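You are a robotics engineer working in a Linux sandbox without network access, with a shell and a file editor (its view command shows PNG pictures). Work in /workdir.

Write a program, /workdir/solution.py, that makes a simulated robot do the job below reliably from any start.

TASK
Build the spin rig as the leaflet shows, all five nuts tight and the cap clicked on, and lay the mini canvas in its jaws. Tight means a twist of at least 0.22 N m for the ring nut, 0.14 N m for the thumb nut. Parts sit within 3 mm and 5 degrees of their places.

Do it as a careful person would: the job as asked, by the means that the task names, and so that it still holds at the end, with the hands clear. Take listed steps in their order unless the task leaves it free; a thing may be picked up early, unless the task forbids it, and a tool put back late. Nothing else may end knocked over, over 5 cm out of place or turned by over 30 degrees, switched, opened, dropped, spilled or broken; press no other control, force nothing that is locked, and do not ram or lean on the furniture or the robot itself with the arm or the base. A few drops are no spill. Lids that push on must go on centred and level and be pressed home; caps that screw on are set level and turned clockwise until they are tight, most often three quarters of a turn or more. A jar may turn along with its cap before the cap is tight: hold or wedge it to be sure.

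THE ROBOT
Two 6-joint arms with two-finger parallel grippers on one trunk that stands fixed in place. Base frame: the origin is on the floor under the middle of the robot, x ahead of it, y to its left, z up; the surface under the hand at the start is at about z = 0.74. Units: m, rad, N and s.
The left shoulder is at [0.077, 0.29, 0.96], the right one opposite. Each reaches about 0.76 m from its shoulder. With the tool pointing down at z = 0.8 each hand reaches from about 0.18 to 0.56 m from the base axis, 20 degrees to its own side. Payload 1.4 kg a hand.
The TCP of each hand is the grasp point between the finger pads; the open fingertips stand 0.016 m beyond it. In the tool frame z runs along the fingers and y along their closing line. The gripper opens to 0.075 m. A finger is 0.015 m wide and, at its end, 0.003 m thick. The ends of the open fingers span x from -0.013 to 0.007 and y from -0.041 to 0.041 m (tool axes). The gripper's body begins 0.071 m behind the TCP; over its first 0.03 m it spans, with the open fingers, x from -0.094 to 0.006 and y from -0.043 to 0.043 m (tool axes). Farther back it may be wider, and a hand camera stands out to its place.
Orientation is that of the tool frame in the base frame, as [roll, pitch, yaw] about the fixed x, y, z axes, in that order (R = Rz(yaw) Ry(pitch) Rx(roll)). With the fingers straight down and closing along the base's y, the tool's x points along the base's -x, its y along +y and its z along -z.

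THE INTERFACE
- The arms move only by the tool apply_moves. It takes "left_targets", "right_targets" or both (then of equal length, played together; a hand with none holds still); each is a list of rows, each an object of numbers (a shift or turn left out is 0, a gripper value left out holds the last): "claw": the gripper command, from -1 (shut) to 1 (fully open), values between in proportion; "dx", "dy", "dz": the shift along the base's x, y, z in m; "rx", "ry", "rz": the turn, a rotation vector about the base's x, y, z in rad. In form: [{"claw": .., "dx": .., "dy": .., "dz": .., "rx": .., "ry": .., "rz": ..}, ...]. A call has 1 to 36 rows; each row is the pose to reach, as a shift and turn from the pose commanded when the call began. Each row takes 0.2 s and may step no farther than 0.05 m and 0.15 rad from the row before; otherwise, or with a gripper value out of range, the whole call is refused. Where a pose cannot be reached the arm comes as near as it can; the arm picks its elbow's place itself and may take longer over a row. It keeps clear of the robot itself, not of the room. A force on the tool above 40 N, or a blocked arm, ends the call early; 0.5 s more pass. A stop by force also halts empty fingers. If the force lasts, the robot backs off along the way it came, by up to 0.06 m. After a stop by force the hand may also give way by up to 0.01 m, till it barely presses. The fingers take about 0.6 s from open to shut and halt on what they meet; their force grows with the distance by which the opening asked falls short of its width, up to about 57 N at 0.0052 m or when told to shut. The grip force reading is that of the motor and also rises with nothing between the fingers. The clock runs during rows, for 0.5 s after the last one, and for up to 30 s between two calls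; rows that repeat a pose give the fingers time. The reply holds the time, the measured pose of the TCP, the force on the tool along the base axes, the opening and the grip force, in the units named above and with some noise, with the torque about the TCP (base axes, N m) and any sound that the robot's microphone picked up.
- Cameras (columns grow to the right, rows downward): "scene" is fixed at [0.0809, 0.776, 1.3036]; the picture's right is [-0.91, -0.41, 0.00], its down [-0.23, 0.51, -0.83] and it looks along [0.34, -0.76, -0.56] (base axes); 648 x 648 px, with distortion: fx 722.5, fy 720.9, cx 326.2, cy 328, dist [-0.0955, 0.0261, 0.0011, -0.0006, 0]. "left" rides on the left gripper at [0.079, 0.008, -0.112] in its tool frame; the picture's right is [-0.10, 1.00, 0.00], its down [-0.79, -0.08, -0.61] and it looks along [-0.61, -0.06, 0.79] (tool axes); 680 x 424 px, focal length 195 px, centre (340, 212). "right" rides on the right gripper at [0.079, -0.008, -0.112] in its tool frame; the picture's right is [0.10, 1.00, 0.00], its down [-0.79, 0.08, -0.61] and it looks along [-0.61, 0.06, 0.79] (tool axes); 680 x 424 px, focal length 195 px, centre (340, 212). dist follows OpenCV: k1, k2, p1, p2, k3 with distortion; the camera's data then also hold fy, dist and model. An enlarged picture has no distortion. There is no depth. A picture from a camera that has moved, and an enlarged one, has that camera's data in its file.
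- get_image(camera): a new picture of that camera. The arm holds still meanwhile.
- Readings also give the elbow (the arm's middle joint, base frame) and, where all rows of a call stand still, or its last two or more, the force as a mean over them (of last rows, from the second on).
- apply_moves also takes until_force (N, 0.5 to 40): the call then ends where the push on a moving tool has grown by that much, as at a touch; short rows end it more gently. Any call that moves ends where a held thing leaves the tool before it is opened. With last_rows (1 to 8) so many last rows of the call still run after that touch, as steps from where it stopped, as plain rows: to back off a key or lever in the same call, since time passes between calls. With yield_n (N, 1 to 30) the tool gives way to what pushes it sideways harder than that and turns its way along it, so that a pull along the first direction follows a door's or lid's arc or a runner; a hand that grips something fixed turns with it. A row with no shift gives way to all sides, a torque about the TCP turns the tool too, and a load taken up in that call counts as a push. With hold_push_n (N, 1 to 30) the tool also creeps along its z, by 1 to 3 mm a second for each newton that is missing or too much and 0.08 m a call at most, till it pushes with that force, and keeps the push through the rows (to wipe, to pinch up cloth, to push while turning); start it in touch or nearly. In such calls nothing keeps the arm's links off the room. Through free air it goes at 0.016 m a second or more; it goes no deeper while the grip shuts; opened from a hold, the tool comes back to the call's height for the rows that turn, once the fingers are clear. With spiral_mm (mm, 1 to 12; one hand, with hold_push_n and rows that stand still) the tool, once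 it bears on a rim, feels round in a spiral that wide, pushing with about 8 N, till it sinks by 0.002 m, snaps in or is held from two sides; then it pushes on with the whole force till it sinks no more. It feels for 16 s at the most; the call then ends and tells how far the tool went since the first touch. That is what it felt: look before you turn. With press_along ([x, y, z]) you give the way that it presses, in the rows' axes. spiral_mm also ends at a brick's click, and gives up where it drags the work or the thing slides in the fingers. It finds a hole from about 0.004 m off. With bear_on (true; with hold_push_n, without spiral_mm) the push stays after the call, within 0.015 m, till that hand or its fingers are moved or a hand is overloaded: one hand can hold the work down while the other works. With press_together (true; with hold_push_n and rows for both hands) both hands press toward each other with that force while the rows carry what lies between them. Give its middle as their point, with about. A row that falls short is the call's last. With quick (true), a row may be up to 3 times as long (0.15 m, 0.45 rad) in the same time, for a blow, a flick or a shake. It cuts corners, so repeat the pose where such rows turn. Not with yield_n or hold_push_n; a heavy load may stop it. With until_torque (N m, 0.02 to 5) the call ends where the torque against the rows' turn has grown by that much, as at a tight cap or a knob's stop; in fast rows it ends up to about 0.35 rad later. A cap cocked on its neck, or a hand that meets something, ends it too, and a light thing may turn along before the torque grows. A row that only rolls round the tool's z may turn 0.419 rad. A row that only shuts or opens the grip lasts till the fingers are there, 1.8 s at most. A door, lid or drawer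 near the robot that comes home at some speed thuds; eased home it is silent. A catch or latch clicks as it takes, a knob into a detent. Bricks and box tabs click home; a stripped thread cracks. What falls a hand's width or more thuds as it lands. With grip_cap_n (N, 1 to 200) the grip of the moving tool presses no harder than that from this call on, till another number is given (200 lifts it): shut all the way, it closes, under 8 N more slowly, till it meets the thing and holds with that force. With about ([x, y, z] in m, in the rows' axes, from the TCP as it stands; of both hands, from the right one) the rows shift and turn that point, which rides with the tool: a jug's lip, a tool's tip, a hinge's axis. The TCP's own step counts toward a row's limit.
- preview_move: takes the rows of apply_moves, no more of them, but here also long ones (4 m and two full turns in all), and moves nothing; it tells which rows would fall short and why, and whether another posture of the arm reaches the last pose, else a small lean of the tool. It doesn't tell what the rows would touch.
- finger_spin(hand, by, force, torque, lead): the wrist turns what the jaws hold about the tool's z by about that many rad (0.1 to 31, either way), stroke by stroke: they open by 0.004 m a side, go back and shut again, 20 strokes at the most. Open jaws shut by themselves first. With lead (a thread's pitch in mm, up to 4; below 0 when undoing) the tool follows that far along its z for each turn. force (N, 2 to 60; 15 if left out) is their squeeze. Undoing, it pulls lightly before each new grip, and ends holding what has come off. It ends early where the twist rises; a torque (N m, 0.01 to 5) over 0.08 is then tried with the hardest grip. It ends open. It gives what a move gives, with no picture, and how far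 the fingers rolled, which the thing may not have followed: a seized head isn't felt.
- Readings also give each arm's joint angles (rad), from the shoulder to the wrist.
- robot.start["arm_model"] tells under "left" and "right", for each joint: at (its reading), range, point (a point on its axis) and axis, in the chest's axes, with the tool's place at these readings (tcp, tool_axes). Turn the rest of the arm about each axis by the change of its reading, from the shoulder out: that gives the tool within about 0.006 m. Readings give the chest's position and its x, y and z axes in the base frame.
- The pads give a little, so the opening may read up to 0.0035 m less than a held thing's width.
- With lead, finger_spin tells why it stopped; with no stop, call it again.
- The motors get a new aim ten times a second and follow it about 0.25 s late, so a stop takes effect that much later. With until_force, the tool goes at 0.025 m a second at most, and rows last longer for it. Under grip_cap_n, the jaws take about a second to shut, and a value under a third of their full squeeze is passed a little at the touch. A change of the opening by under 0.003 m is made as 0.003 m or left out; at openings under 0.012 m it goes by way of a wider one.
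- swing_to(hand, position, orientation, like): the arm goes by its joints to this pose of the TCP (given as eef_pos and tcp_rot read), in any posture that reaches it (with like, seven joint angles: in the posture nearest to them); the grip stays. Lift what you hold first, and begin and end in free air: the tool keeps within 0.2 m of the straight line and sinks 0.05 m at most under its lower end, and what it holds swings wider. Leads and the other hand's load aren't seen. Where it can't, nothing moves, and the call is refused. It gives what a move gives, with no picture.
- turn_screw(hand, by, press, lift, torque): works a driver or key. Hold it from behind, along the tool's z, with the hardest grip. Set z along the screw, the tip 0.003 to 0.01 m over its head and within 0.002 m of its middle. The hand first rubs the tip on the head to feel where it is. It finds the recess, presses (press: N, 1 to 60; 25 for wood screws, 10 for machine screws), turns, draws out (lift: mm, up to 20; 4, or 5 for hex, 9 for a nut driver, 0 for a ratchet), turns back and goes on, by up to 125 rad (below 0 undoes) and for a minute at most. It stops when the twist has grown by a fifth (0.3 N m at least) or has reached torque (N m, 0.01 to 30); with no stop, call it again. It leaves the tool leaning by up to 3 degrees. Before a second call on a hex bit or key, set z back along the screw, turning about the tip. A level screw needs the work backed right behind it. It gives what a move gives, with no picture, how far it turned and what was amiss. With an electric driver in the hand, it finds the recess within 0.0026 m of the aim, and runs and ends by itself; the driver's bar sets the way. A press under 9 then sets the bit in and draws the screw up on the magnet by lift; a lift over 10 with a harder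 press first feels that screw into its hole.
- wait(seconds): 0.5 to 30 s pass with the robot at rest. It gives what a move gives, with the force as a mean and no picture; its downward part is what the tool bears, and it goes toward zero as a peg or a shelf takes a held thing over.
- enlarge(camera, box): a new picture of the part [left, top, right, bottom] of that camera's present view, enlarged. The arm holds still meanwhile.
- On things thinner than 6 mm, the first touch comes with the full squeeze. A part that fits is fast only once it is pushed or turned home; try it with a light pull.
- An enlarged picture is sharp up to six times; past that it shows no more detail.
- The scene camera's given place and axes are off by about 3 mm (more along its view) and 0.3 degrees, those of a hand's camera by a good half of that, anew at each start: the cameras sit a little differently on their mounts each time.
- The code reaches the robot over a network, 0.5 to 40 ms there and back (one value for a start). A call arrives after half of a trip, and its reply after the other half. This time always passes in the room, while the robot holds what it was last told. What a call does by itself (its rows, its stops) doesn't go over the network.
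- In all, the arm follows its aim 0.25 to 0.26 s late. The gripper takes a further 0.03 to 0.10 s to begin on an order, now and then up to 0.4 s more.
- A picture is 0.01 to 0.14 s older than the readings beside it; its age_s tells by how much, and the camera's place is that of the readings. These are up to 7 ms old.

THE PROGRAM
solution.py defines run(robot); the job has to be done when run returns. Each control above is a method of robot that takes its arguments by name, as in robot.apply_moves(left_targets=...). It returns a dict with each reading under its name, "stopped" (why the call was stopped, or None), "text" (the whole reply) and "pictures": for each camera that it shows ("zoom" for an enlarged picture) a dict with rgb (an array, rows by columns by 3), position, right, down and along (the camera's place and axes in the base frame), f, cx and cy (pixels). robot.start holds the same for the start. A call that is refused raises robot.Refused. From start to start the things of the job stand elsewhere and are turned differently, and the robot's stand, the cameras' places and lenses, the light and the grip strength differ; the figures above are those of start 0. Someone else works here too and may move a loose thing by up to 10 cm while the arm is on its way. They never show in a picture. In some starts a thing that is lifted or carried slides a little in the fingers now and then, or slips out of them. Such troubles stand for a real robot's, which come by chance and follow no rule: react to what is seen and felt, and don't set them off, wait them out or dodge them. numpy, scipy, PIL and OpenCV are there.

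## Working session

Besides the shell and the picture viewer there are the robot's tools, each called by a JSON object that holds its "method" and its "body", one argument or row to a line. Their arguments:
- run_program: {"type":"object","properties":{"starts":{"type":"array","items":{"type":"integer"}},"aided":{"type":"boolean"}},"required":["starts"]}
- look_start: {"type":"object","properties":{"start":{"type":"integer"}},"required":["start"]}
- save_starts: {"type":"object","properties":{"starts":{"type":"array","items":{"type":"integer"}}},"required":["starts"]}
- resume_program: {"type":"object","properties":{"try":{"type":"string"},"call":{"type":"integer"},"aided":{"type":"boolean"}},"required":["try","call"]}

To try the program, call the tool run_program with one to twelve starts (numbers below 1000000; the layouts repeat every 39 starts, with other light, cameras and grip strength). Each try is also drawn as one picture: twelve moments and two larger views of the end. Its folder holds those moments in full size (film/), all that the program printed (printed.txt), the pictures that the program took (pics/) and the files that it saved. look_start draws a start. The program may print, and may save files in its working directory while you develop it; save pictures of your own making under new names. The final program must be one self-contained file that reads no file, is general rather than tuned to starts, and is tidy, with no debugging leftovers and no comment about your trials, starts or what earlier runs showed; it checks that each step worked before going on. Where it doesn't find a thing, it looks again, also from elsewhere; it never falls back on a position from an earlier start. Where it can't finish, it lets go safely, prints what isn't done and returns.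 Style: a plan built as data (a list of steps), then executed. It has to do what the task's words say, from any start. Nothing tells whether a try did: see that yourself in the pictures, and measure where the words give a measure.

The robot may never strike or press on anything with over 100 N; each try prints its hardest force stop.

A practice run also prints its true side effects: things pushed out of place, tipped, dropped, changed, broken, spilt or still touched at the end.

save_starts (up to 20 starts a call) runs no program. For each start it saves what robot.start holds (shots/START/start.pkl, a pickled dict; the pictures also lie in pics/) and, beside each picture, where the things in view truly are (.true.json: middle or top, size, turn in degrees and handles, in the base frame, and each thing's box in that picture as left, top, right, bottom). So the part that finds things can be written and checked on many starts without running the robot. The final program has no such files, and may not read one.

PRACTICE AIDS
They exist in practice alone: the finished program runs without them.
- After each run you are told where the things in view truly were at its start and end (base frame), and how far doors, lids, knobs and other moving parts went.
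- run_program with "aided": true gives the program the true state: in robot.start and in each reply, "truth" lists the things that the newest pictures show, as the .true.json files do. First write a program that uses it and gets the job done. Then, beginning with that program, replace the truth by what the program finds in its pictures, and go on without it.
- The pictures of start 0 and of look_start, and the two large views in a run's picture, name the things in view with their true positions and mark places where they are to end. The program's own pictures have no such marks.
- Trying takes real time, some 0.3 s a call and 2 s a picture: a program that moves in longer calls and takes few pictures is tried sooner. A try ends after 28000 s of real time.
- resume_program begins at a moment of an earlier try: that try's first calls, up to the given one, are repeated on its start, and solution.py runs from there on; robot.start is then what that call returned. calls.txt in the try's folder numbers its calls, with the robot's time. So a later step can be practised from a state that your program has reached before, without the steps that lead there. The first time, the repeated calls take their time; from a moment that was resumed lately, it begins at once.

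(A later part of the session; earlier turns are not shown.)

```bash
cd /workdir && cat src/n_mount.py src/o_rotor.py src/q_screw.py
```

```text
# ---------------------------------------------------------------- fitting a held part onto the rig

PASSED = 0.0023
IN_HAND_DRIFT = np.array([0.2 * MM, 0.05 * MM, 0.2 * MM, 0.2 * DEG, 0.6 * DEG, 0.2 * DEG])
ABOVE_ENTRY = 0.015
LIGHT_PUSH = 1.3


def check_seat(world, arm, thing, peg, felt=True):
    """Looks whether a fitted part lies where it is thought to. It may also hang higher on its peg, or have fallen off."""
    place = thing.local
    view, doubtful = watch_rig(world, arm, (thing.middle(), 0.08), [thing])
    if felt and not doubtful:
        return
    frames = [thing.parent.frame() @ raised(place, height) for height in np.arange(0, peg + 0.003, 0.005)]
    support = world.refit(arm, view, thing, frames, doubts(1.2, 2.5, 1.5 if thing.kind.large else 5, 4 if thing.kind.period else 0))
    off = gap(thing.local, place)
    if support > WELL_SEEN and (length(off[:2]) > 0.003 or off[2] > 0.0025 or length(off[3:5]) > 4.5 * DEG):
        thing.put(None, thing.frame(), doubts(1, 1, 2, 2))
        thing.fitted = False
        raise Trouble('the %s does not lie on its seat' % thing.kind.name)
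    if support < (0.7 * SEEN if felt else WELL_SEEN):
        thing.lose()
        raise Dropped('the %s is not on the rig' % thing.kind.name)
    thing.put(thing.parent, thing.parent.frame() @ place, doubts(0.5, 0.7, 0.7, 2 if thing.kind.period else 0))


class Mating:
    """A held part on its way down onto its seat, which is given in the axes of the part that carries it.

    catches are the heights above the seat at which it may catch, the highest first.
    """

    def __init__(self, world, arm, carrier, seat, catches):
        self.world, self.arm, self.thing, self.carrier, self.seat, self.catches = world, arm, arm.held, carrier, seat, catches
        self.misjudged, self.rocks = 0.0, arm.held.kind in (JAW, THUMB_NUT, CANVAS)
        self.hold = arm.held.local

    def tool(self, height, aside=(0, 0, 0), lean=(0, 0, 0)):
        return nudged(self.carrier.frame() @ self.seat, np.r_[(height + self.misjudged) * UP + aside, lean]) @ inverse(self.thing.local)

    def miss(self):
        return gap(self.thing.frame(), self.carrier.frame() @ self.seat)

    def height(self):
        return self.miss()[2] - self.misjudged

    def observe(self):
        """Looks at the part and its seat."""
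        middle = (self.carrier.frame() @ self.seat + self.thing.frame())[:3, 3] / 2
        touching = self.height() < self.catches[0] + 0.002
        self.thing.doubt(IN_HAND_DRIFT * (1 + touching))
        view, slid = watch_rig(self.world, self.arm, (middle, 0.075), [self.thing], 1.5 if self.rocks and touching else 0.2)
        if slid:
            refit_held(self.world, self.arm, view)
        LOG('   miss', self.miss() * ([1000] * 3 + [57.3] * 3))
        if length(gap(self.thing.local, self.hold)[3:]) > 20 * DEG:
            raise Trouble('the %s has turned in the fingers' % self.thing.kind.name)

    def centre(self, height):
        glide(self.arm, self.tool(height), 0.006)
        servo(self.arm, lambda: self.tool(height), self.observe, self.thing.local[:3, 3], 0.0012, 3)

    def feel_height(self):
        """Sets the part on the peg beside its hole, to learn how far its height is misjudged."""
        aside = 0.005 * unit(self.arm.frame()[:3, 1] * (1, 1, 0))
        glide(self.arm, self.tool(self.catches[0] + 0.004, aside), 0.004)
        glide(self.arm, self.tool(self.catches[0] - 0.004, aside), 0.003, free=False)
        self.misjudged = float(np.clip(self.height() - self.catches[0], -0.003, 0.003))
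        LOG('   felt', self.miss() * ([1000] * 3 + [57.3] * 3))

    def sweep(self, way, tilt=7 * DEG, push=LIGHT_PUSH, reach=0.0055):
        """Dips one side of the part's hole, draws that side in against the peg and levels the part, bearing down lightly."""
        height, rows = self.height(), np.arange(1, 19)
        offsets = np.interp(rows, (0, 4, 10, 15, 18), (self.miss()[:3] @ way, 0.0025, -reach, -0.7 * reach, 0))
        tilts = np.interp(rows, (0, 4, 10, 15), (0, tilt, tilt, 0))
        tools = [self.tool(height, way * offset, np.cross(UP, way) * lean) for offset, lean in zip(offsets, tilts)]
        checked(self.arm, self.arm.follow(self.arm.joints_for(np.array(tools)), rest=0, free=False,
                                          bend=self.arm.bend_for(-push * UP, self.thing.frame()[:3, 3])))
        LOG('   swept', self.miss() * ([1000] * 3 + [57.3] * 3))

    def wag(self, angle, push=LIGHT_PUSH):
        """Turns the part to and fro, bearing down lightly."""
        angles = np.interp(np.arange(1, 19), (0, 4, 13, 18), (0, angle, -angle, 0))
        tools = [self.tool(self.height(), lean=yaw * UP) for yaw in angles]
        checked(self.arm, self.arm.follow(self.arm.joints_for(np.array(tools)), rest=0, free=False,
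                                          bend=self.arm.bend_for(-push * UP, self.thing.frame()[:3, 3])))
        LOG('   wagged', self.miss() * ([1000] * 3 + [57.3] * 3))

    def feel_way(self, stalls):
        """Works a part that has caught. It is swept along the fingers' closing line, since it would pivot in them otherwise."""
        if self.thing.kind in BARS and self.height() < 0.012:
            self.wag(min(2 + 1.5 * stalls, 10) * DEG * (-1) ** stalls)
        else:
            way = turn(self.world.rng.normal(0, 0.1 * stalls) * UP) @ unit(self.arm.frame()[:3, 1] * (1, 1, 0))
            self.sweep(way if way @ self.miss()[:3] > 0 else -way)

    def pass_below(self, level, aim):
        """Lowers the part toward aim till it is seen to be below level, feeling for the way where it catches."""
        lowest, stalls = self.height(), 0
        while stalls < 15:
            if stalls % 5 == 4:
                self.centre(self.height() + 0.004)
            glide(self.arm, self.tool(max(aim, self.height() - (0.005 if stalls else 0.014))), 0.003, free=False)
            LOG('   sank %.1f' % (aim * 1000), self.miss() * ([1000] * 3 + [57.3] * 3))
            if self.rocks or not level < self.height() < lowest - 0.004:
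                self.observe()
            if self.height() < level:
                return
            if self.height() < lowest - 0.004:
                lowest, stalls = self.height(), 0
            else:
                stalls += 1
                self.feel_way(stalls)
        raise Trouble('the %s does not go down onto its seat' % self.thing.kind.name)

    def sink(self, floor):
        """Lowers the part past all catches till it is this high above its seat."""
        for catch in self.catches:
            if self.height() > catch + 0.006:
                self.pass_below(catch + 0.006, catch + 0.002)
            if self.height() > catch - PASSED:
                self.pass_below(catch - PASSED, max(catch - 2 * PASSED, floor - 0.002))
        self.pass_below(floor + PASSED, floor - 0.002)

    def press(self):
        """Bears down on the part harder and harder till it snaps home, and eases off again. Tells whether it snapped."""
        arm, joints = self.arm, self.arm.joints()
        bend = arm.bend_for(-UP, self.thing.frame()[:3, 3])
        for force in range(6, 37, 6):
            done = arm.follow(np.tile(arm.joints(), (3, 1)), free=False, bend=np.outer(force - np.array([4, 2, 0]), bend))
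            LOG('   pressed', force, self.miss() * ([1000] * 3 + [57.3] * 3), arm.force, arm.heard)
            if 'snap' in arm.heard or not done:
                break
        arm.follow(np.tile(joints, (3, 1)), rest=0, free=False, bend=np.outer((0.6, 0.3, 0), force * bend))
        return 'snap' in arm.heard

    def start(self):
        """Carries the part to just above its first catch."""
        go_before(self.world, self.arm, self.tool(self.catches[0] + ABOVE_ENTRY))
        self.observe()
        self.centre(self.catches[0] + 0.003)

    def leave(self, rest=0.0):
        """Lets go of the part and checks that it lies on its seat, or this high above it."""
        thing, felt = self.thing, self.arm.held is not None
        let_go(self.arm)
        thing.put(self.carrier, self.carrier.frame() @ raised(self.seat, rest), doubts(0.4, 1.0 if rest else 0.3, 0.5, 1.0 if thing.kind.period else 0))
        thing.known = thing.fitted = True
        self.world.settle_rotor()
        if thing.kind is HUB:
            scan_rotor(self.world, self.arm)
        check_seat(self.world, self.arm, thing, self.catches[0] - rest, felt)
        LOG('SITS', thing.kind.name, gap(thing.local, self.seat) * ([1000] * 3 + [57.3] * 3))
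# ---------------------------------------------------------------- turning the rotor

NOTCH = 15 * DEG
ROLL_STEP = 0.13
NECK_CRANKS = pinches(21.2, 22, 0, range(0, 360, 30), 20, pitches=(0, 20))
BAR_CRANKS = [grasp for x in (-42, 42) for grasp in pinches(30, 2, x, (0, 180), 20, pitches=(0, -20, 20))]


def free_turns(world):
    """The turns, in whole notches and the least first, through which the rotor can go without touching anything."""
    parts, axis = world.rotor(), world.one(HUB).frame()
    solids = [(thing.shape, thing.frame(), 0.0) for thing in world.things if thing.known and not thing.fitted and not thing.parent] + TRUNK
    turns = [0.0]
    for sign in (-1, 1):
        angles = sign * np.arange(1, 37) * NOTCH / 3
        moves = np.array([axis @ upright(0, 0, 0, angle) @ inverse(axis) for angle in angles])
        free = room([Mover(part.shape, moves @ part.frame(), 0.008, 0.0) for part in parts], solids, False) > 0.003
        turns += list(angles[np.logical_and.accumulate(free)][2::3])
    return sorted(turns, key=abs)


def turning_cost(angle):
    return 0.7 + 0.1 * abs(angle) if angle else 0


def roll(arm, axis, angle, drift=np.zeros(6), **options):
    """Turns the hand, as far as its joints allow, about the z axis of a frame that drifts meanwhile. Tells whether nothing stopped it."""
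    start, shares = inverse(axis) @ arm.frame(), eased(int(1.25 * abs(angle) / ROLL_STEP) + 2)
    path = arm.joints_for(np.array([nudged(axis, share * drift) @ upright(0, 0, 0, share * angle) @ start for share in shares]))
    within = np.logical_and.accumulate(arm.leeway(path) >= min(0.015, arm.leeway(path[0])))
    return arm.follow(path[within], **options)


def best_crank(world, angle):
    """The best grasp for turning the rotor so far, in the axes of the part that is taken, and that part."""
    hub, bars = world.one(HUB), [part for part in world.rotor() if part.kind in BARS]
    options, grasps = [], BAR_CRANKS if bars else NECK_CRANKS
    for arm, part in itertools.product(world.arms, bars or [hub]):
        costs = np.zeros(len(grasps))
        for share in np.linspace(0, 1, int(abs(angle) / (2 * NOTCH)) + 2):
            with hub.turned(share * angle):
                costs = np.maximum(costs, rate_grasps(arm, part.frame()[None], grasps, obstacles(world, arm), STANDOFF)[:, 0])
        options += [(Choice(cost + grasp.cost, arm, grasp), part) for cost, grasp in zip(costs, grasps)]
    return min(options, key=lambda option: option[0].cost)


def turn_rotor(world, angle):
    """Takes the rotor near its middle and turns it, in two goes if one is too much for the arms."""
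    hub, ((cost, arm, grasp, _), part) = world.one(HUB), best_crank(world, angle)
    LOG('turn rotor %.0f' % (angle / DEG), arm.side, cost)
    if cost > BEARABLE_COST and abs(angle) > 2.5 * NOTCH:
        turn_rotor(world, angle / 2)
        return turn_rotor(world, angle / 2)
    if cost == np.inf:
        raise NoRoom('the rotor cannot be turned')
    go_before(world, arm, backed(part.frame() @ grasp.tool, STANDOFF))
    grip(world, arm, part, grasp)
    before = arm.frame()
    done = roll(arm, hub.frame(), angle)
    hub.local = hub.local @ upright(0, 0, 0, yaw_of(arm.frame() @ inverse(before)))
    world.settle_rotor()
    checked(arm, done)
    let_go(arm)
    inspect(world, arm, hub)
    if part is hub:
        scan_rotor(world, arm)
# ---------------------------------------------------------------- tightening nuts

AMPLE_TWIST = 0.13
SPIN_GRASPS = {RING_NUT: pinches(36, 3, force=45)[0], THUMB_NUT: pinches(19.6, 4.2, force=55)[0]}
HOLDS = [grasp for sign in (-1, 1) for grasp in pinches(30, 0, sign * 116, (90 + 90 * sign,), 30, pitches=(64, 58, 52, 45, 35))
         + pinches(6, 13, sign * 113, range(0, 360, 20), 30, 1.0, (64, 55, 45))]
SPINNING_HAND = Shape().drum(45, 0, 45).drum(80, 45, 71).drum(112, 71, 160).drum(85, 160, 260)
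Window = namedtuple('Window', 'cost arm grasp angle')
Window.__doc__ = 'A grasp from which a hand can roll clockwise by angle.'


def height_over_seat(nut, step):
    return nut.local[2, 3] - step.seats[0].frames[0, 2, 3]


def best_window(world, arm, nut):
    """The best stroke that an arm can make on a nut."""
    grasp, turns = SPIN_GRASPS[nut.kind], np.array([upright(0, 0, 0, -i * NOTCH) for i in range(24)])
    costs = rate_grasps(arm, nut.frame() @ turns, [grasp], obstacles(world, arm, [nut]), 0.0)[0]
    return min((Window(np.roll(costs, -first)[:count + 1].max() + 24 / count, arm, grasp._replace(tool=turns[first] @ grasp.tool), count * NOTCH)
                for first in range(24) for count in range(3, 15)), key=lambda window: window.cost)


def best_hold(world, arm):
    """The best way for an arm to hold the end of a bar, if it can out of the way of a hand at the middle, and that bar."""
    bars = [world.one(kind) for kind in BARS]
    frames, solids = np.array([bar.frame() for bar in bars]), obstacles(world, arm)
    spinning = [(SPINNING_HAND, world.one(RING_NUT).frame(), 0.006)]
    costs = np.minimum(rate_grasps(arm, frames, HOLDS, solids + spinning, 0.0), rate_grasps(arm, frames, HOLDS, solids, 0.0) + 3)
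    costs += [[grasp.cost] for grasp in HOLDS]
    grasp, bar = np.unravel_index(costs.argmin(), costs.shape)
    return Choice(costs.min(), arm, HOLDS[grasp]), bars[bar]


def ready_to_spin(world, nut):
    """Turns the rotor to where a hand works well on the nut, with the other hand holding a bar if the nut is the middle one."""
    def cost(arm, angle):
        with world.one(HUB).turned(angle):
            holding = best_hold(world, arm.partner)[0].cost if nut.kind is RING_NUT else 0
            return best_window(world, arm, nut).cost + holding + turning_cost(angle)
    turns = [angle for angle in free_turns(world) if nut.kind is not RING_NUT or abs(angle) < 0.8]
    least, angle, side = min((cost(arm, angle), angle, side) for angle in turns for side, arm in enumerate(world.arms))
    LOG('spin', side, least, angle / DEG)
    if least == np.inf:
        raise NoRoom('the %s cannot be turned where it is' % nut.kind.name)
    if angle:
        turn_rotor(world, angle)
    arm = world.arms[side]
    if nut.kind is RING_NUT:
        choice, bar = best_hold(world, arm.partner)
        if choice.cost == np.inf:
            raise NoRoom('the rotor cannot be held')
        go_before(world, choice.arm, backed(bar.frame() @ choice.grasp.tool, STANDOFF))
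        grip(world, choice.arm, bar, choice.grasp)
    window = best_window(world, arm, nut)
    if window.cost == np.inf:
        raise NoRoom('there is no room to turn the %s' % nut.kind.name)
    return window


def stroke(arm, nut, angle, step):
    """Turns a gripped nut clockwise, at the last in small steps. Tells whether the wrist felt it to be tight."""
    axis, start = nut.frame(), arm.frame()
    starting = height_over_seat(nut, step) > step.rest - 0.001
    friction = arm.friction.terms[5, 2] * STIFFNESS[5]
    ran = roll(arm, axis, -angle, np.r_[-step.pitch * angle / (2 * np.pi) * UP, 0, 0, 0], rest=1, free=False,
               bend=arm.bend_for(-1.0 * starting * UP, nut.middle()), until_torque=0.1)
    done, held, twists = 2 - wrap(yaw_of(arm.frame() @ inverse(start)) + 2), inverse(axis) @ arm.frame(), [0, 0]
    LOG('  stroke %.0f of %.0f' % (done / DEG, angle / DEG), 'Tz %.2f %.2f' % (arm.torque[2], friction), 'h %.1f' % (1000 * height_over_seat(nut, step)))
    for more in np.arange(2 * DEG, 0 if ran else min(angle - done, 40 * DEG), 2 * DEG):
        checked(arm, arm.follow(arm.joints_for(axis @ upright(0, 0, 0, -more) @ held)[None], rest=1, free=False))
        twists.append(arm.torque[2] - friction)
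        if min(twists[-2:]) > step.twist + AMPLE_TWIST:
            break
    LOG('    twist', np.round(twists, 2).tolist()) if not ran else None
    return sorted(twists)[-2] > step.twist + (AMPLE_TWIST if len(twists) < 18 else AMPLE_TWIST / 2)


def roll_back(world, window, nut):
    """Rolls the open hand back to where its stroke begins, and centres it on the nut."""
    arm, tool = window.arm, window.grasp.tool

    def behind():
        return wrap(yaw_of(nut.frame() @ tool @ inverse(arm.frame())) - 2) + 2

    def centred(angle):
        return nut.frame() @ upright(0, 0, 0, -angle) @ tool
    if length(gap(centred(behind()), arm.frame())[:2]) > 0.004:
        inspect(world, arm, nut)
    axis = pose(carry(arm.frame(), inverse(tool)[:3, 3]), arm.frame()[:3, :3] @ centred(behind())[:3, :3].T @ nut.frame()[:3, :3])
    checked(arm, roll(arm, axis, behind(), gap(nut.frame(), axis)))
    short = behind()
    close_in(world, arm, nut, lambda: centred(short), 0.0016)
    return window.angle - short


def tighten(world, step, nut):
    """Runs a nut down its thread, stroke by stroke, till it is tight."""
    window = ready_to_spin(world, nut)
    arm, angle, turned = window.arm, window.angle, 0.0
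    go_before(world, arm, backed(nut.frame() @ window.grasp.tool, STANDOFF))
    check_seat(world, arm, nut, step.catches[0] - height_over_seat(nut, step))
    reach_round(world, arm, nut, window.grasp)
    while not nut.tight:
        if angle < 2 * NOTCH or turned > 2 * np.pi * (step.rest / step.pitch + 2):
            raise Trouble('the %s does not come down' % nut.kind.name)
        shut_on(arm, nut, window.grasp.force)
        nut.tight, turned = stroke(arm, nut, angle, step), turned + angle
        arm.open_to(window.grasp.width + 2 * FINGER_GAP)
        nut.local[2, 3] -= np.clip(height_over_seat(nut, step), 0, step.pitch * angle / (2 * np.pi))
        nut.doubt(doubts(0, 0.4, 0, 0))
        if not nut.tight:
            angle = roll_back(world, window, nut)
    for hand in (arm, arm.partner):
        if hand.grasp:
            let_go(hand)
    world.settle_rotor()
    inspect(world, arm, nut)
    LOG('TIGHT', turned / 2 / np.pi, 1000 * height_over_seat(nut, step))
    if height_over_seat(nut, step) > 0.002:
        nut.tight = False
        raise Trouble('the %s stuck above its seat' % nut.kind.name)
```

```bash
cd /workdir && cat src/p_fetch.py src/z_plan.py
```

```text
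# ---------------------------------------------------------------- getting a part into the right hand

STAGING_COST, DIP_COST = 1.5, 7.0
ROTOR_DISC = Shape().drum(130, 52, 106)
ROTOR_CROSS = Shape().block(-130, 130, -17, 17, 52, 106).block(-17, 17, -130, 130, 52, 106)
Seat = namedtuple('Seat', 'carrier frames')
Seat.__doc__ = 'A place on the rig: the kind of part that carries it, and the poses that fill it, in the axes of that part.'
Errand = namedtuple('Errand', 'cost thing choice onward angle spots', defaults=[None, None, None, 0.0, None])
Errand.__doc__ = 'How to take a thing after turning the rotor by angle; spots are places to set it down on first, and their costs.'
NO_WAY = Errand(np.inf)


def open_seats(world, step):
    taken = [thing.frame()[:3, 3] for thing in world.all(step.kind) if thing.fitted]
    return [seat for seat in step.seats
            if all(length(carry(world.one(seat.carrier).frame(), seat.frames[0, :3, 3]) - place) > 0.009 for place in taken)]


def rate_seats(world, arm, thing, step, grasps):
    """For each grasp, open seat and pose on it, the cost of fitting the thing so."""
    goals = np.array([world.one(seat.carrier).frame() @ seat.frames for seat in open_seats(world, step)])
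    return rate_places(world, arm, thing, grasps, raised(goals, step.rest), step.catches[0] + ABOVE_ENTRY)


def rate_fitting(world, thing, step, angle):
    """For each arm and grasp, the least cost of fitting the thing with the rotor turned so."""
    with world.one(HUB).turned(angle):
        costs = {arm: rate_seats(world, arm, thing, step, GRASPS[thing.kind]).min(axis=(1, 2)) for arm in world.arms}
    if thing.kind is CANVAS:
        return {arm: np.tile((cost.reshape(len(DIPS), -1) + DIP_COST * DIPS[:, None]).min(axis=0), len(DIPS)) for arm, cost in costs.items()}
    return costs


def errand_for(world, thing, onward, angle=0.0, spots=None):
    with world.one(HUB).turned(angle):
        choice = best_pick(world, thing, onward, world.arms)
    return Errand(choice.cost + turning_cost(angle), thing, choice, onward, angle, spots) if choice else NO_WAY


def cheapest(errands, enough):
    """The first of the errands that costs no more than enough, else the cheapest."""
    best = NO_WAY
    for errand in errands:
        best = errand if errand.cost < best.cost else best
        if best.cost <= enough:
            break
    return best


def free_spots(world, thing, count):
    """Poses on the table with room round them, as near as may be to where both arms work well. The canvas goes back on its block."""
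    if thing.kind is CANVAS:
        return np.array([[world.one(RISER).frame() @ upright(0, 0, 0, yaw) @ CANVAS.usual[0] for yaw in np.arange(24) * NOTCH]])
    spots = np.array([(x, y, TABLE_Z + 0.004) for x in np.arange(0.23, 0.5, 0.015) for y in np.arange(-0.48, 0.49, 0.015)])
    radius = 0.04 if thing.kind.large else thing.shape.ball[1]
    clear = np.linalg.norm(spots[:, :2] - world.one(BASE).frame()[:2, 3], axis=1) - 0.13
    for other in world.things:
        if other.known and other is not thing and not other.fitted:
            level = spots + (other.frame()[2, 3] - TABLE_Z) * UP
            clear = np.minimum(clear, other.shape.distance(carry(inverse(other.frame()), level)))
    reaches = np.linalg.norm(spots[:, None, :2] - np.array(list(SHOULDERS.values()))[:, :2], axis=2)
    costs = reaches.max(axis=1) - 3 * np.minimum(clear - radius, 0.04) + 0.5 * np.abs(spots[:, 0] - 0.33)
    costs[clear < radius + 0.015] = np.inf
    chosen = []
    while len(chosen) < count and (costs.min() < np.inf or not chosen):
        chosen.append(spots[costs.argmin()])
        costs[np.linalg.norm(spots - chosen[-1], axis=1) < 0.07] = np.inf
    return np.array([[upright(x, y, TABLE_Z, yaw) for yaw in np.arange(12) * 2 * NOTCH] for x, y, _ in chosen])


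def stagings(world, thing, onward, turns):
    """Errands that take a thing to a place from which it can go on, whichever way the rotor stands."""
    grasps, spots = GRASPS[thing.kind], free_spots(world, thing, 8)
    with world.sparing(ROTOR_DISC, world.one(BASE).frame()):
        holding = {arm: rate_places(world, arm, thing, grasps, spots, STANDOFF) for arm in world.arms}
    own = np.array([grasp.cost for grasp in grasps])
    after = np.min([(holding[arm] + (onward[arm] + own)[:, None, None]).min(axis=0) for arm in world.arms], axis=0)
    if len(spins(thing.kind)) > 4:
        after[:] = after.min(axis=1, keepdims=True)
    totals = {arm: (holding[arm] + after).min(axis=(1, 2)) + STAGING_COST for arm in world.arms}
    return (errand_for(world, thing, totals, angle, (spots, after)) for angle in turns)


def leanings(kind, grasp):
    """How a grasp stands to the table when its thing does so upright, or leaning so little that it falls onto its foot."""
    skin, middle, axis = kind.shape.skin(0.004), kind.shape.ball[0], grasp.tool[:3, 1]
    half = (skin @ np.cross(axis, UP)).max()
    most = min(0.6 * np.arctan2(half, middle[2]), np.arcsin(min(0.012 / half, 1)))
    for flip, share in itertools.product((0, np.pi) if kind in REVERSIBLE else (0,), (0, 0.5, -0.5, 1, -1)):
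        rotation = turn((flip + share * most) * unit(axis * (1, 1, 0)))
        yield grasp._replace(tool=pose(-(skin @ rotation[2]).min() * UP, rotation) @ grasp.tool, cost=3 * abs(share))


def set_down(world, arm, spots, extra=0.0):
    """Sets the held thing down in the best of these poses."""
    thing = arm.held
    grasps = [as_held(arm)] if thing.kind is CANVAS else list(leanings(thing.kind, as_held(arm)))
    costs = rate_places(world, arm, thing, grasps, spots, STANDOFF) + extra + np.array([[[grasp.cost]] for grasp in grasps])
    if costs.min() == np.inf:
        raise NoRoom('there is no place to set the %s down' % thing.kind.name)
    way, *spot = np.unravel_index(costs.argmin(), costs.shape)
    goal = spots[tuple(spot)] @ grasps[way].tool @ thing.local
    LOG('set down', goal[:3, 3] * 1000, costs.min(), way)

    def tool(height):
        return raised(goal, height) @ inverse(thing.local)
    go_before(world, arm, tool(0.04))
    watch_held(world, arm)
    glide(arm, tool(grasps[way].hover + 0.008), 0.008)
    glide(arm, tool(grasps[way].hover - 0.003), 0.003, free=False)
    place = upright(*thing.middle()[:2], spots[0, 0, 2, 3], yaw_of(thing.frame()))
    let_go(arm)
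    thing.found(place)
    inspect(world, arm, thing)


def carry_out(world, errand):
    return pick(world, errand.thing, errand.choice, errand.onward).arm


def make_room(world, step):
    """Moves those parts of the step's kind aside that the finished rotor would put out of the hands' reach."""
    for thing in world.all(step.kind):
        anyhow, later = {arm: np.zeros(len(GRASPS[thing.kind])) for arm in world.arms}, []
        for yaw in (0, 30, 60):
            with world.sparing(ROTOR_CROSS, world.one(HUB).frame() @ upright(0, 0, -0.046, yaw * DEG)):
                later.append(errand_for(world, thing, anyhow).cost if thing.known else 0)
        if np.median(later) > BEARABLE_COST:
            errand = cheapest(stagings(world, thing, anyhow, [0.0]), 0)
            LOG('make room', thing.kind.name, later, errand.cost)
            if errand.cost < min(later) + STAGING_COST:
                set_down(world, carry_out(world, errand), *errand.spots)


def loose_things(world, kind):
    """The things of a kind that lie about, as far as they are known."""
    loose = [thing for thing in world.all(kind) if not thing.fitted]
    if not any(thing.known for thing in loose):
        survey(world, loose[:1])
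    if not any(thing.known for thing in loose):
        raise Trouble('no %s was found' % kind.name)
    return [thing for thing in loose if thing.known]


def best_errand(world, step):
    """The best way to fetch a part for the step: straight, after a turn of the rotor, or by way of another place."""
    things = loose_things(world, step.kind)
    turns = free_turns(world) if world.one(HUB).fitted else [0.0]
    turns = [angle for angle in turns if abs(angle) < 3.5 * NOTCH or round(angle / NOTCH) % 2 == 0]
    fitting = lru_cache(None)(lambda angle: rate_fitting(world, things[0], step, angle))
    best = cheapest((cheapest([errand_for(world, thing, fitting(angle), angle) for thing in things], 0) for angle in turns), FAIR_COST)
    LOG('direct', best.cost, best.angle / DEG)
    if best.cost > BEARABLE_COST and step.kind is not CANVAS:
        onward = {arm: np.min([fitting(angle)[arm] + turning_cost(angle) for angle in turns], axis=0) for arm in world.arms}
        staged = (errand for thing in things for errand in stagings(world, thing, onward, turns[:7]))
        best = cheapest(itertools.chain([best], staged), BEARABLE_COST)
        LOG('staged', best.cost, best.angle / DEG)
    return best


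def fetch(world, step):
    """Takes a part for the step with a hand that can fit it, and tells that arm."""
    for arm in world.arms:
        if arm.held:
            watch_held(world, arm)
            return arm
    for _ in range(6):
        errand = best_errand(world, step)
        if errand is NO_WAY:
            break
        if errand.angle:
            turn_rotor(world, errand.angle)
        elif errand.spots:
            set_down(world, carry_out(world, errand), *errand.spots)
        else:
            return carry_out(world, errand)
    raise NoRoom('the %s cannot be brought to its seat' % step.kind.name)


def best_mating(world, arm, step):
    """Chooses the seat for the held part."""
    seats, costs = open_seats(world, step), rate_seats(world, arm, arm.held, step, [as_held(arm)])[0]
    LOG('place cost', costs.min())
    if costs.min() == np.inf:
        raise NoRoom('the %s cannot be fitted as it is held' % step.kind.name)
    seat, way = np.unravel_index(costs.argmin(), costs.shape)
    return Mating(world, arm, world.one(seats[seat].carrier), seats[seat].frames[way], step.catches)


def best_laying(world, arm, step):
    """Chooses how the held canvas comes down: as level as the arm can hold it, else with its far side first."""
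    hub, grasp, options = world.one(HUB), as_held(arm), []
    ahead = unit(grasp.tool[:3, 2] * (1, 1, 0))
    for seat, dip in itertools.product(step.seats[0].frames, np.arange(0, 19, 2) * DEG):
        tilted = seat @ pose(0.075 * np.abs(ahead).max() * np.sin(dip) * UP, turn(dip * np.cross(UP, ahead)))
        cost = rate_places(world, arm, arm.held, [grasp], (hub.frame() @ tilted)[None], step.catches[0] + ABOVE_ENTRY)[0, 0]
        options.append((cost + 0.6 * DIP_COST * dip, seat, tilted))
    cost, seat, tilted = min(options, key=lambda option: option[0])
    LOG('lay cost', cost, angle_between(UP, tilted[:3, 2]) / DEG)
    if cost == np.inf:
        raise NoRoom('the canvas cannot be laid as it is held')
    return Mating(world, arm, hub, tilted, step.catches), seat
# ---------------------------------------------------------------- the plan

def take_stock(world, step):
    """Finds the base and the parts."""
    if not world.one(BASE).known:
        for arm in world.arms:
            find_camera(world, arm)
    survey(world, [thing for thing in world.things if thing.kind in KIT])
    if not world.one(BASE).known:
        raise Trouble('the base was not found')


def slip_on(world, step):
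    mating = best_mating(world, fetch(world, step), step)
    with suppress(Dropped):
        mating.start()
        mating.sink(step.rest + as_held(mating.arm).hover)
    mating.leave(step.rest)


def screw_on(world, step):
    def slack_nuts():
        return [nut for nut in world.all(step.kind) if nut.fitted and not nut.tight]
    if not slack_nuts():
        slip_on(world, step)
    CHECKPOINT(world)
    tighten(world, step, slack_nuts()[0])


def click_on(world, step):
    mating = best_mating(world, fetch(world, step), step)
    mating.start()
    mating.arm.heard = ''
    mating.feel_height()
    mating.sink(step.rest)
    if not mating.press():
        raise Trouble('the %s did not click' % step.kind.name)
    mating.leave()


def lay_in(world, step):
    arm = fetch(world, step)
    mating, seat = best_laying(world, arm, step)
    mating.start()
    mating.sink(step.rest)
    drop = gap(seat @ as_held(arm).tool, mating.seat @ as_held(arm).tool)[2]
    open_hand(arm)
    glide(arm, raised(arm.frame(), drop), 0.004)
    mating.seat = seat
    mating.leave()


def stand_back(world, step):
    free_hands(world, keep=False)
    for arm in world.arms:
        park(world, arm)


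class Step:
    """One thing to do with a part. It may catch at heights above its seat and comes to rest at another, all in mm."""

    def __init__(self, action, kind=None, seats=(), catches=(), rest=0.0, pitch=0.0, twist=0.0):
        self.action, self.kind, self.seats, self.twist = action, kind, seats, twist
        self.catches, self.rest, self.pitch = np.multiply(catches, MM), rest * MM, pitch * MM

    def __str__(self):
        return self.action.__name__.replace('_', ' ') + (' (%s)' % self.kind.name if self.kind else '')


def on(carrier, z, x=0.0, yaws=range(0, 360, 15)):
    return [Seat(carrier, np.array([upright(x * MM, 0, z * MM, yaw * DEG) for yaw in yaws]))]


JAW_SEATS = [seat for bar in BARS for x, yaw in ((92.7, 0), (-92.7, 180)) for seat in on(bar, 10, x, [yaw])]
STUD_SEATS = [seat for bar in BARS for x in (113, -113) for seat in on(bar, 15.5, x)]
STAND_BACK = Step(stand_back)
PLAN = [
    Step(take_stock),
    Step(slip_on, WASHER, on(BASE, 30), (62, 56)),
    Step(slip_on, CAGE, on(BASE, 35), (57, 51)),
    Step(slip_on, WASHER, on(BASE, 41), (51, 45)),
    Step(slip_on, BUSH, on(BASE, 46), (46, 40)),
    Step(slip_on, SLEEVE, on(BASE, 10), (82, 36, 20)),
    Step(slip_on, HUB, on(BASE, HUB_SEAT), (46, 38)),
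    *[Step(make_room, kind) for kind in (RING_NUT, CAP, JAW, THUMB_NUT)],
    Step(slip_on, LOWER_BAR, on(HUB, 8, yaws=(0, 180)), (38, 31, 6)),
    Step(slip_on, UPPER_BAR, on(LOWER_BAR, 0, yaws=(90, -90)), (33, 26, 5)),
    Step(slip_on, WIDE_WASHER, on(HUB, 18), (28, 21)),
    Step(screw_on, RING_NUT, on(HUB, 22), (24, 17.5), rest=4.5, pitch=1.5, twist=0.22),
    Step(click_on, CAP, on(BASE, 86), (6,), rest=1.5),
    *[Step(slip_on, JAW, JAW_SEATS, (17, 5))] * 4,
    *[Step(screw_on, THUMB_NUT, STUD_SEATS, (11.5,), rest=6, pitch=1, twist=0.14)] * 4,
    Step(lay_in, CANVAS, on(HUB, 46, yaws=range(0, 360, 90)), (12,)),
]


# ---------------------------------------------------------------- carrying out the plan

ATTEMPTS = 6


def free_hands(world, keep):
    """Takes both hands into free air. What they hold is put down, unless it is to be kept."""
    for arm in world.arms:
        back_off(world, arm)
    world.settle_rotor()
    for arm in world.arms:
        if arm.held and not keep:
            set_down(world, arm, free_spots(world, arm.held, 8))


def accomplish(world, step):
    """Tries a step till it has worked, keeping less distance each time that there was no room. Tells whether it has."""
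    caution = 1.0
    for attempt in range(ATTEMPTS):
        for arm in world.arms:
            arm.caution = caution
        try:
            if attempt:
                free_hands(world, keep=step.kind is CANVAS or bool(step.seats) and attempt % 2)
            step.action(world, step)
            return True
        except (Trouble, world.robot.Refused) as trouble:
            print('%s: %s' % (step, trouble))
            LOG('TROUBLE', TRACE())
            CHECKPOINT(world)
            caution *= 0.45 if isinstance(trouble, NoRoom) else 1
    return False


def execute(world, steps):
    """Goes through the steps as far as they work, clears the hands and tells what is left."""
    left = list(itertools.dropwhile(lambda step: accomplish(world, step), steps))
    accomplish(world, STAND_BACK)
    print('Not done: ' + '; '.join(map(str, left)) if left else 'The spin rig is built and the canvas lies in its jaws.')


def run(robot):
    execute(World(robot), PLAN)
```

```bash
cd /workdir && cat dev/full.sh dev/res.sh dev/hooks.py dev/sum.py dev/ed.py; cat dev/dry.py | head -150
```

```text
#!/bin/bash
# usage: full.sh [last plan index]  -> dev solution that runs the plan from the start
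cat > /workdir/solution.py <<EOT
import sys; sys.path.insert(0,'/workdir/dev')
import hooks
m=hooks.module()
def run(robot):
    R=hooks.install(m,robot);w=m.World(R)
    try: m.execute(w,m.PLAN[:${1}])
    except Exception: m.LOG('CRASH',hooks.tb());m.CHECKPOINT(w)
    m.LOG('END')
EOT
#!/bin/bash
# usage: res.sh RUNDIR CALL [last index] [prelude] -> dev solution that goes on with the plan from a checkpoint
d=$(ls -d /workdir/runs/$1*|head -1)
cat > /workdir/solution.py <<EOT
import sys; sys.path.insert(0,'/workdir/dev')
import hooks
m=hooks.module()
def run(robot):
    R=hooks.install(m,robot);w,R.index=hooks.restore(m,R,'$d/state_$2.pkl')
    try:
        ${4:-pass}
        m.execute(w,m.PLAN[R.index:${3}])
    except Exception: m.LOG('CRASH',hooks.tb());m.CHECKPOINT(w)
    m.LOG('END')
EOT
"""development hooks: log + overlays + checkpoints"""
import os
os.environ['OMP_NUM_THREADS']=os.environ['OPENBLAS_NUM_THREADS']='1'
import sys,time,pickle,types,glob
import numpy as np,cv2
cv2.setNumThreads(1)
np.set_printoptions(suppress=True,linewidth=200,precision=1)
def module():
    m=types.ModuleType('sol');sys.modules['sol']=m
    for f in sorted(glob.glob('/workdir/src/*.py')): exec(compile(open(f).read(),f,'exec'),m.__dict__)
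    return m
class Rob:
    """counts calls and logs odd replies"""
    def __init__(s,r,log,n=0): s.cost={};s.r,s.start,s.Refused,s.n,s.t,s.log,s.last=r,r.start,r.Refused,n,0,log,None
    def __getattr__(s,k):
        f=getattr(s.r,k)
        def g(**a):
            t0=time.time();rep=f(**a);s.n+=1;c=s.cost.setdefault(k,np.zeros(3));c+=(1,time.time()-t0,rep.get('time_s',s.t)-s.t);s.t=rep.get('time_s',s.t);s.last=rep
            if rep.get('stopped') or 'out of reach' in rep['text'] or 'heard' in rep or k in('finger_spin',) or 'hold_push_n' in a:
                s.log('  !',k,{x:v for x,v in a.items() if 'targets' not in x},' | '.join(l for l in rep['text'].splitlines() if not l.startswith(('left_','right_','chest','time_s','left joints','right joints')))[:600])
            return rep
        return g
def install(m,robot,n=0):
    f=open('log.txt','a',buffering=1);os.makedirs('ov',exist_ok=True)
    def log(*a): print('[%d %.0fs c%.0f]'%(R.n,R.t,time.process_time()),*a,file=f)
    R=Rob(robot,log,n);m.LOG=log;m.CHECKPOINT=lambda w,x=None:save(m,w,str(R.n),R.index if x is None else x);m.TRACE=tb;R.index=0
    os.system('cp -r /workdir/src .')
    acc=m.accomplish
    def acc2(w,step):
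        log('STEP',R.index,step);m.CHECKPOINT(w);ok=acc(w,step);R.index+=1
        if not ok: log('FAILED',step)
        if step is m.STAND_BACK: log('COST',R.cost)
        return ok
    m.accomplish=acc2
    sight=m.World.sight
    def sight2(w,arm,views,bodies,*a,**k):
        sg=sight(w,arm,views,bodies,*a,**k);nv=len(views);st=sg.fit.steps
        nm=lambda b:b.kind.name.split()[-1] if hasattr(b,'kind') else 'fing'
        if sys._getframe(1).f_code.co_name!='refit': log('  see',arm.side[0],' '.join('%s:%.2f/%d:%.1f'%(nm(b),sg.support[b],sg.count[b],1000*m.length(st[i*nv,:3])) for i,b in enumerate(bodies)))
        if sys._getframe(1).f_code.co_name=='refit': return sg
        ims=[];fr=[m.nudged(t.frame,s) for t,s in zip(sg.terms,st)]
        for j,v in enumerate(views):
            im=v.rgb[:,:,::-1].copy()
            for i in range(j,len(sg.terms),nv):
                t=sg.terms[i];oth=[(sg.terms[o].shape,fr[o],-.00015) for o in range(j,len(sg.terms),nv) if o!=i]
                for p in m.visible_edges(m.Term(v,t.shape,fr[i],t.blockers+oth),7)[1]: cv2.circle(im,tuple(np.round(p*16).astype(int)),12,(0,0,255) if sg.fit.support[i]>.5 else (255,0,255),-1,cv2.LINE_AA,4)
            ims.append(im)
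        cv2.imwrite('ov/%04d.jpg'%R.n,np.hstack([cv2.resize(i,(round(i.shape[1]*424/i.shape[0]),424)) for i in ims]),[1,88])
        return sg
    m.World.sight=sight2
    follow=m.Arm.follow;lf=open('lags.txt','a',buffering=1)
    def follow2(a,path,*x,**k):
        b=a.motors;done=follow(a,path,*x,**k)
        if done and k.get('free',True) and k.get('rest',2): print(a.side,len(path),*np.round(np.r_[a.motors,a.motors-b,m.solve_joints(a.side,a.command)-a.motors,path[-1]-path[max(-4,-len(path))],a.joints()-path[-1]],4),file=lf)
        return done
    m.Arm.follow=follow2
    obs=m.Mating.observe
    def obs2(mt):
        obs(mt);t=R.last.get('truth') or []
        if isinstance(t,dict): t=t['things']
        b=mt.world.one(m.BASE);tb=[x for x in t if x['name']=='round rig base']
        if tb: R.tb=np.array(tb[0]['centre'])
        if t and 'tb' in R.__dict__:
            p=mt.thing.middle()-b.middle()+R.tb;x=min(t,key=lambda x:np.linalg.norm(x['centre']-p));log('    bias',mt.thing.kind.name,(p-x['centre'])*1000,'tilt',x['tilt'],'gauge %.3f'%mt.world.gauges[mt.thing.shape].share)
    m.Mating.observe=obs2
    return R
class P(pickle.Pickler):
    def persistent_id(s,o): return s.ids.get(id(o))
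class U(pickle.Unpickler):
    def persistent_load(s,k): return s.objs[k]
def shared(m,R):
    o={'robot':R}
    for k,v in m.__dict__.items():
        if isinstance(v,m.Kind): o[k]=v;o[k+'.shape']=v.shape
    for s in m.FINGERS: o['F%d'%s]=m.FINGERS[s]
    return o
def save(m,w,tag,extra=None):
    R=w.robot;p=P(open('state_%s.pkl'%tag,'wb'));p.ids={id(v):k for k,v in shared(m,R).items()};p.dump((w,R.n,extra))
def restore(m,R,path):
    u=U(open(path,'rb'));u.objs=shared(m,R);w,n,extra=u.load();R.n=n;w.spared=[];w.gauges=getattr(w,'gauges',None) or {k.shape:m.Gauge(w.belief,k.shape) for k in m.KIT+m.FURNITURE};[setattr(a,'friction',m.Friction()) for a in w.arms if not hasattr(a,'friction')];[setattr(a,'caution',1.0) for a in w.arms];[setattr(t,'tight',False) for t in w.things if not hasattr(t,'tight')];w.arms[0].partner,w.arms[1].partner=w.arms[::-1];return w,extra
def truth(R,*names):
    t=R.last.get('truth') or []
    if isinstance(t,dict): t=t['things']
    return 'TRUE '+'; '.join('%s %s yaw %s tilt %s'%(x['name'],np.round(np.array(x['centre'])*1000),x.get('yaw'),x.get('tilt')) for x in t if any(n in x['name'] for n in names))
def scene_zoom(R,point,name,half=22):
    p=R.start['pictures'].get('scene') or R.get_image(camera='scene')['pictures']['scene']
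    d=np.array(point)-p['position'];z=d@p['along'];x,y=d@p['right']/z,d@p['down']/z;k=1-0.0955*(x*x+y*y);u,v=p['cx']+p['f']*x*k,p['cy']+p['f']*y*k
    im=R.enlarge(camera='scene',box=[int(u-54),int(v-54),int(u+54),int(v+54)])['pictures']['zoom']['rgb'];c=im.shape[0]//2;h=half*6
    cv2.imwrite('ov/s_%s.jpg'%name,cv2.resize(im[c-h:c+h,c-h:c+h,::-1],(440,440),interpolation=cv2.INTER_CUBIC))
def tb():
    import traceback
    t,e,b=sys.exc_info();return 'EXC %r @ '%e+' '.join('%s:%d'%(f.name,f.lineno) for f in traceback.extract_tb(b)[1:])
def near(R,p,r=0.05):
    t=R.last.get('truth') or []
    if isinstance(t,dict): t=t['things']
    return 'TRUE '+'; '.join('%s %s y%d t%s'%(x['name'].split()[-1],np.round(np.array(x['centre'])*1000).astype(int),x.get('yaw'),x.get('tilt')) for x in t if np.linalg.norm(x['centre']-p)<r)
"""one line a start: steps with seconds, troubles"""
import sys,glob,re
for d in sorted(glob.glob('/workdir/runs/%s*'%sys.argv[1]),key=lambda d:int(re.search(r'start(\d+)',d).group(1))):
    try: L=open(d+'/log.txt').read().splitlines()
    except OSError: continue
    out=[];last=None;tr=[]
    for l in L:
        g=re.match(r'\[(\d+) (\d+)s c(\d+)\] (.*)',l)
        if not g: continue
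        n,t,c,x=int(g[1]),int(g[2]),int(g[3]),g[4]
        if x.startswith(('STEP','END')):
            if last and t-last[1]>0: out.append('%s:%d'%(last[0],t-last[1]))
            last=(x.split()[1] if x.startswith('STEP') else '',t)
        if x.startswith(('TROUBLE','CRASH')):
            x=re.sub(r"TROUBLE EXC \w+\('(.*)'\)",r'\1',x);a,_,b=x.partition(' @ ')
            tr.append('    [%d] s%s %s @ %s'%(n,last and last[0],a[:110],' '.join(b.split()[-4:])))
    print(d.split('/')[-1],'%ds %d calls cpu %d'%(t,n,c),' '.join(out) if len(sys.argv)<3 else 'last step %s'%out[-2:],'' if L[-1].endswith('END') else 'RUNNING')
    seen=set()
    for x in tr:
        k=x.split(']')[1]
        if k not in seen: print(x)
        seen.add(k)
"""tiny editing helper"""
import re
class F:
    def __init__(s,n): s.p='/workdir/src/%s.py'%n if '/' not in n else '/workdir/'+n;s.s=open(s.p).read()
    def rep(s,a,b,n=1):
        assert s.s.count(a)>=1,(s.p,'missing',a[:60]);assert n!=1 or s.s.count(a)==1,(s.p,'many',a[:60]);s.s=s.s.replace(a,b);return s.save()
    def put(s,name,text):
        """replace def/class name (at any indent) by text"""
        g=list(re.finditer(r'^( *)(def|class) %s\b'%name,s.s,re.M));assert len(g)==1,(s.p,name,len(g));g=g[0]
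        e=re.compile(r'\n+(?=^ {0,%d}\S)|\n*\Z'%len(g[1]),re.M).search(s.s,g.end())
        s.s=s.s[:g.start()]+text.strip('\n')+s.s[e.start():] if text else s.s[:g.start()]+s.s[e.end():];return s.save()
    def before(s,name,text):
        g=re.search(r'^( *)(@\w+.*\n *)?(def|class) %s\b'%name,s.s,re.M);s.s=s.s[:g.start()]+text.strip('\n')+('\n\n' if g[1] else '\n\n\n')+s.s[g.start():];return s.save()
    def save(s): open(s.p,'w').write(s.s);return s
"""dry run of the planner with ideal motion and sight: dry.py LAYOUT..."""
import sys,json,glob,time,os; sys.path.insert(0,'/workdir/dev')
from chk import *
import pickle
NAMES={'round rig base':BASE,'bearing washer':WASHER,'ball cage':CAGE,'splash sleeve':SLEEVE,'bronze bush':BUSH,'rig hub':HUB,'lower cross bar':LOWER_BAR,'upper cross bar':UPPER_BAR,'wide clamp washer':WIDE_WASHER,'canvas jaw':JAW,'mini canvas':CANVAS,'ring nut':RING_NUT}
class Rob:
    class Refused(Exception): pass
    start=pickle.load(open('/workdir/shots/0/start.pkl','rb'));n=0
S={'t':0,'pics':0,'hits':[],'w':None}
def follow(a,path,rest=2,free=True,bend=None,**k):
    w=S['w'];path=np.asarray(path);S['t']+=0.2*(len(path)+rest)+.5;who=[sys._getframe(i).f_code.co_name for i in (1,2,3)]
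    lee=a.leeway(path).min()
    if lee<0: S['hits'].append('%s LIMIT %.2f %s'%(S['i'],lee,who[1]))
    if 'travel' not in who and who[:2]!=['roll','turn_rotor']:
        near=[t for t in w.things if t.known and t.shape.distance(carry(inverse(t.frame())@a.frame(),[(0,0,PAD_POINT)]))[0]<.002]
        r=hand_room(a,path[::2],a.opening,obstacles(w,a,near)+arm_solids(w,a.partner)).min()
        if r<-0.0019: S['hits'].append('%s hit %.0f %s'%(S['i'],r*1000,who[1]))
    q=a.in_range(path[-1],0);a.take_stance(q-a.twist(q),np.zeros(6),a.opening);return True
def fingers(a,**k):
    S['t']+=1.3;a.take_stance(a.motors,a.last_way,a.grasp.width-.001 if a.claw==-1 else (a.claw+1)/2*.075)
def picture(a,box=None): S['pics']+=1;return a.lens
def stroke2(arm,nut,angle,step):
    roll(arm,nut.frame(),-angle);return height_over_seat(nut,step)<step.pitch*angle/2/np.pi
m.Arm.follow=follow;m.Arm.work_fingers=fingers;m.Arm.picture=picture;m.stroke=stroke2
m.World.sight=lambda w,arm,views,bodies,*a,**k:Sighting(None,None,None,None,dict.fromkeys(bodies,1.),dict.fromkeys(bodies,100))
m.World.believe=lambda w,s,*a,**k:list(s.support);m.in_sight=lambda w,a,v,things,most:things[:most]
m.scan_rotor=lambda w,a:None;m.Mating.press=lambda s:True;m.Mating.feel_height=lambda s:None
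def layout(s):
    w=World(Rob());rng=np.random.default_rng(s)
    for a in w.arms: a.errors[OFFSET]=rng.normal(0,1,6)*[.008,.012,.015,.04,.04,.05];a.known=None
    L=pickle.load(open('/workdir/out/layouts.pkl','rb'))[s]
    for t,(name,fr) in zip(w.things,L):
        assert t.kind.name==name
        if fr is not None: t.found(fr)
    return w
def one(s,first=1,w=None):
    f=open('/workdir/out/dry/%d.txt'%s,'w',buffering=1);tr=[]
    def log(*a):
        print('[%.0fs c%.0f]'%(S['t'],time.process_time()-c0),*a,file=f)
        if a[0]=='TROUBLE': tr.append('%d %s'%(S['i'],a[1].split("'")[1]))
        if a[0].startswith(('set down','turn rotor')): marks.append('%s%d'%(a[0][0],S['i']))
    m.LOG=log;m.CHECKPOINT=lambda *a:None;m.TRACE=hooks.tb;m.print=lambda *a:None;m.ATTEMPTS=4;c0=time.process_time();marks=[]
    S.update(t=0,pics=0,hits=[],i=0);w=S['w']=w or layout(s);res='OK'
    try:
        for a in w.arms: park(w,a)
        for i,step in list(enumerate(PLAN+[STAND_BACK]))[first:]:
            S['i']=i;log('STEP',i,step);os.chdir('/workdir/out/dry');hooks.save(m,w,'%d'%s,i)
            if not m.accomplish(w,step): res='FAILED %d %s'%(i,step);break
    except Exception: res='CRASH '+hooks.tb()
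    return '%d %s %.0fs pics %d cpu %.0f %s | %s | %s'%(s,res,S['t'],S['pics'],time.process_time()-c0,' '.join(marks),'; '.join(dict.fromkeys(tr)),'; '.join(dict.fromkeys(S['hits']))[:200])
def saved(s): return hooks.restore(m,Rob(),'/workdir/out/dry/state_%d.pkl'%s)
def again(s):
    w,i=saved(s);return one(s,i,w)
if __name__=='__main__':
    from multiprocessing import Pool
    os.makedirs('/workdir/out/dry',exist_ok=True);ag=sys.argv[1]=='again'
    for l in Pool(2).imap(again if ag else one,[int(a) for a in sys.argv[1+ag:]]): print(l,flush=True)
```

```bash
cd /workdir && cat dev/off.py; tail -n 30 out/dry/6.txt | cut -c1-200
```

```text
"""offline: restore a checkpoint without a robot"""
import sys,glob; sys.path.insert(0,'/workdir/dev')
import hooks,lib
m=hooks.module();globals().update({k:v for k,v in m.__dict__.items() if not k.startswith('__')})
m.LOG=print
class Fake: n=0
def state(path): return hooks.restore(m,Fake(),glob.glob('/workdir/runs/'+path)[0])
def pic(path): return View.of(lib.loadpic(glob.glob('/workdir/runs/'+path)[0]))
def why(w,arm,tool,opening,solids=None):
    """limiting factor of one hand pose"""
    q=arm.joints_for(tool)[None];o=[]
    if arm.leeway(q)[0]<.03: mo=q[0]-arm.errors[OFFSET];return 'j%d'%(1+np.minimum(mo-JOINT_LOW,JOINT_HIGH-mo).argmin())
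    names={id(k.shape):k.name for k in KIT+FURNITURE};solids=solids or obstacles(w,arm)
    for n,mv in zip('fore wrist palm cam fing root fing root'.split(),hand_movers(link_frames(arm.side,q),arm.tool_at(q),opening)):
        if room([mv],TRUNK[1:])[0]<=0: o.append(n+'-floor')
        o+=[n+'-'+names.get(id(s[0]),'robot') for s in solids if room([mv],[s],False)[0]<=0]
    return o[0] if o else ('ok' if hand_room(arm,q,opening,solids)[0]>0 else 'read-trunk')
def plan_view(w,extra=(),sc=900):
    im=np.full((int(.85*sc),int(1.3*sc),3),255,np.uint8)
    def dots(P,c):
        for p in P: cv2.circle(im,(int((.7-p[1])*sc),int((.9-p[0])*sc)),1,c,-1)
    dots(PLATFORM.skin(.02),(160,160,160))
    for i,t in enumerate(w.things):
        if t.known: dots(carry(t.frame(),t.shape.skin(.012 if t.kind is STAND else .004)),{'yellow':(0,180,220),'blue':(220,60,0),'red':(0,0,220),'dark':(40,40,40),'white':(200,200,150)}.get(t.kind.colour,(130,130,130)))
    for shape,fr in extra: dots(carry(fr,shape.skin(.012)),(0,160,0))
    return im
[799s c16]   shut 18.6 of 19.6
[817s c16]   servo [0. 0. 0.] tilt 0.0
[818s c16]   shut 18.6 of 19.6
[836s c16]   servo [0. 0. 0.] tilt 0.0
[837s c16]   shut 18.6 of 19.6
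[849s c16] TIGHT 6.416666666666653 0.0
[849s c16] STEP 22 screw on (thumb nut)
[849s c17] direct 1.2890998141298513 0.0
[849s c17] approach thumb nut left cost 1.29 2
[856s c17]   servo [0. 0. 0.] tilt 0.0
[857s c17]   servo [-0.  0.  0.] tilt 0.0
[859s c17]   shut 18.6 of 19.6
[861s c18]   in hand [ 0. -0.  0. -0.  0.  0.]
[861s c18] place cost 0.3682773494427402
[866s c18]    miss [-0.   0.  26.5  0.  -0.  -0. ]
[868s c18]    miss [-0.   0.  14.5 -0.  -0.  -0. ]
[868s c18]   servo [ 0. -0.  0.] tilt 0.0
[870s c18]    sank 6.9 [ 0.  -0.   6.9 -0.  -0.  -0. ]
[870s c18]    miss [ 0.  -0.   6.9 -0.  -0.  -0. ]
[871s c18]    sank 4.0 [ 0. -0.  4. -0. -0. -0.]
[871s c18]    miss [ 0. -0.  4. -0. -0. -0.]
[874s c18] SITS thumb nut [ 0. -0.  6.  0.  0.  0.]
[874s c18] spin 0 inf 0.0
[874s c18] TROUBLE EXC NoRoom('the thumb nut cannot be turned where it is') @ screw_on:27 tighten:99 ready_to_spin:45
[874s c18] spin 0 inf 0.0
[874s c18] TROUBLE EXC NoRoom('the thumb nut cannot be turned where it is') @ screw_on:27 tighten:99 ready_to_spin:45
[874s c18] spin 0 inf 0.0
[874s c18] TROUBLE EXC NoRoom('the thumb nut cannot be turned where it is') @ screw_on:27 tighten:99 ready_to_spin:45
[874s c19] spin 0 inf 0.0
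[874s c19] TROUBLE EXC NoRoom('the thumb nut cannot be turned where it is') @ screw_on:27 tighten:99 ready_to_spin:45
```

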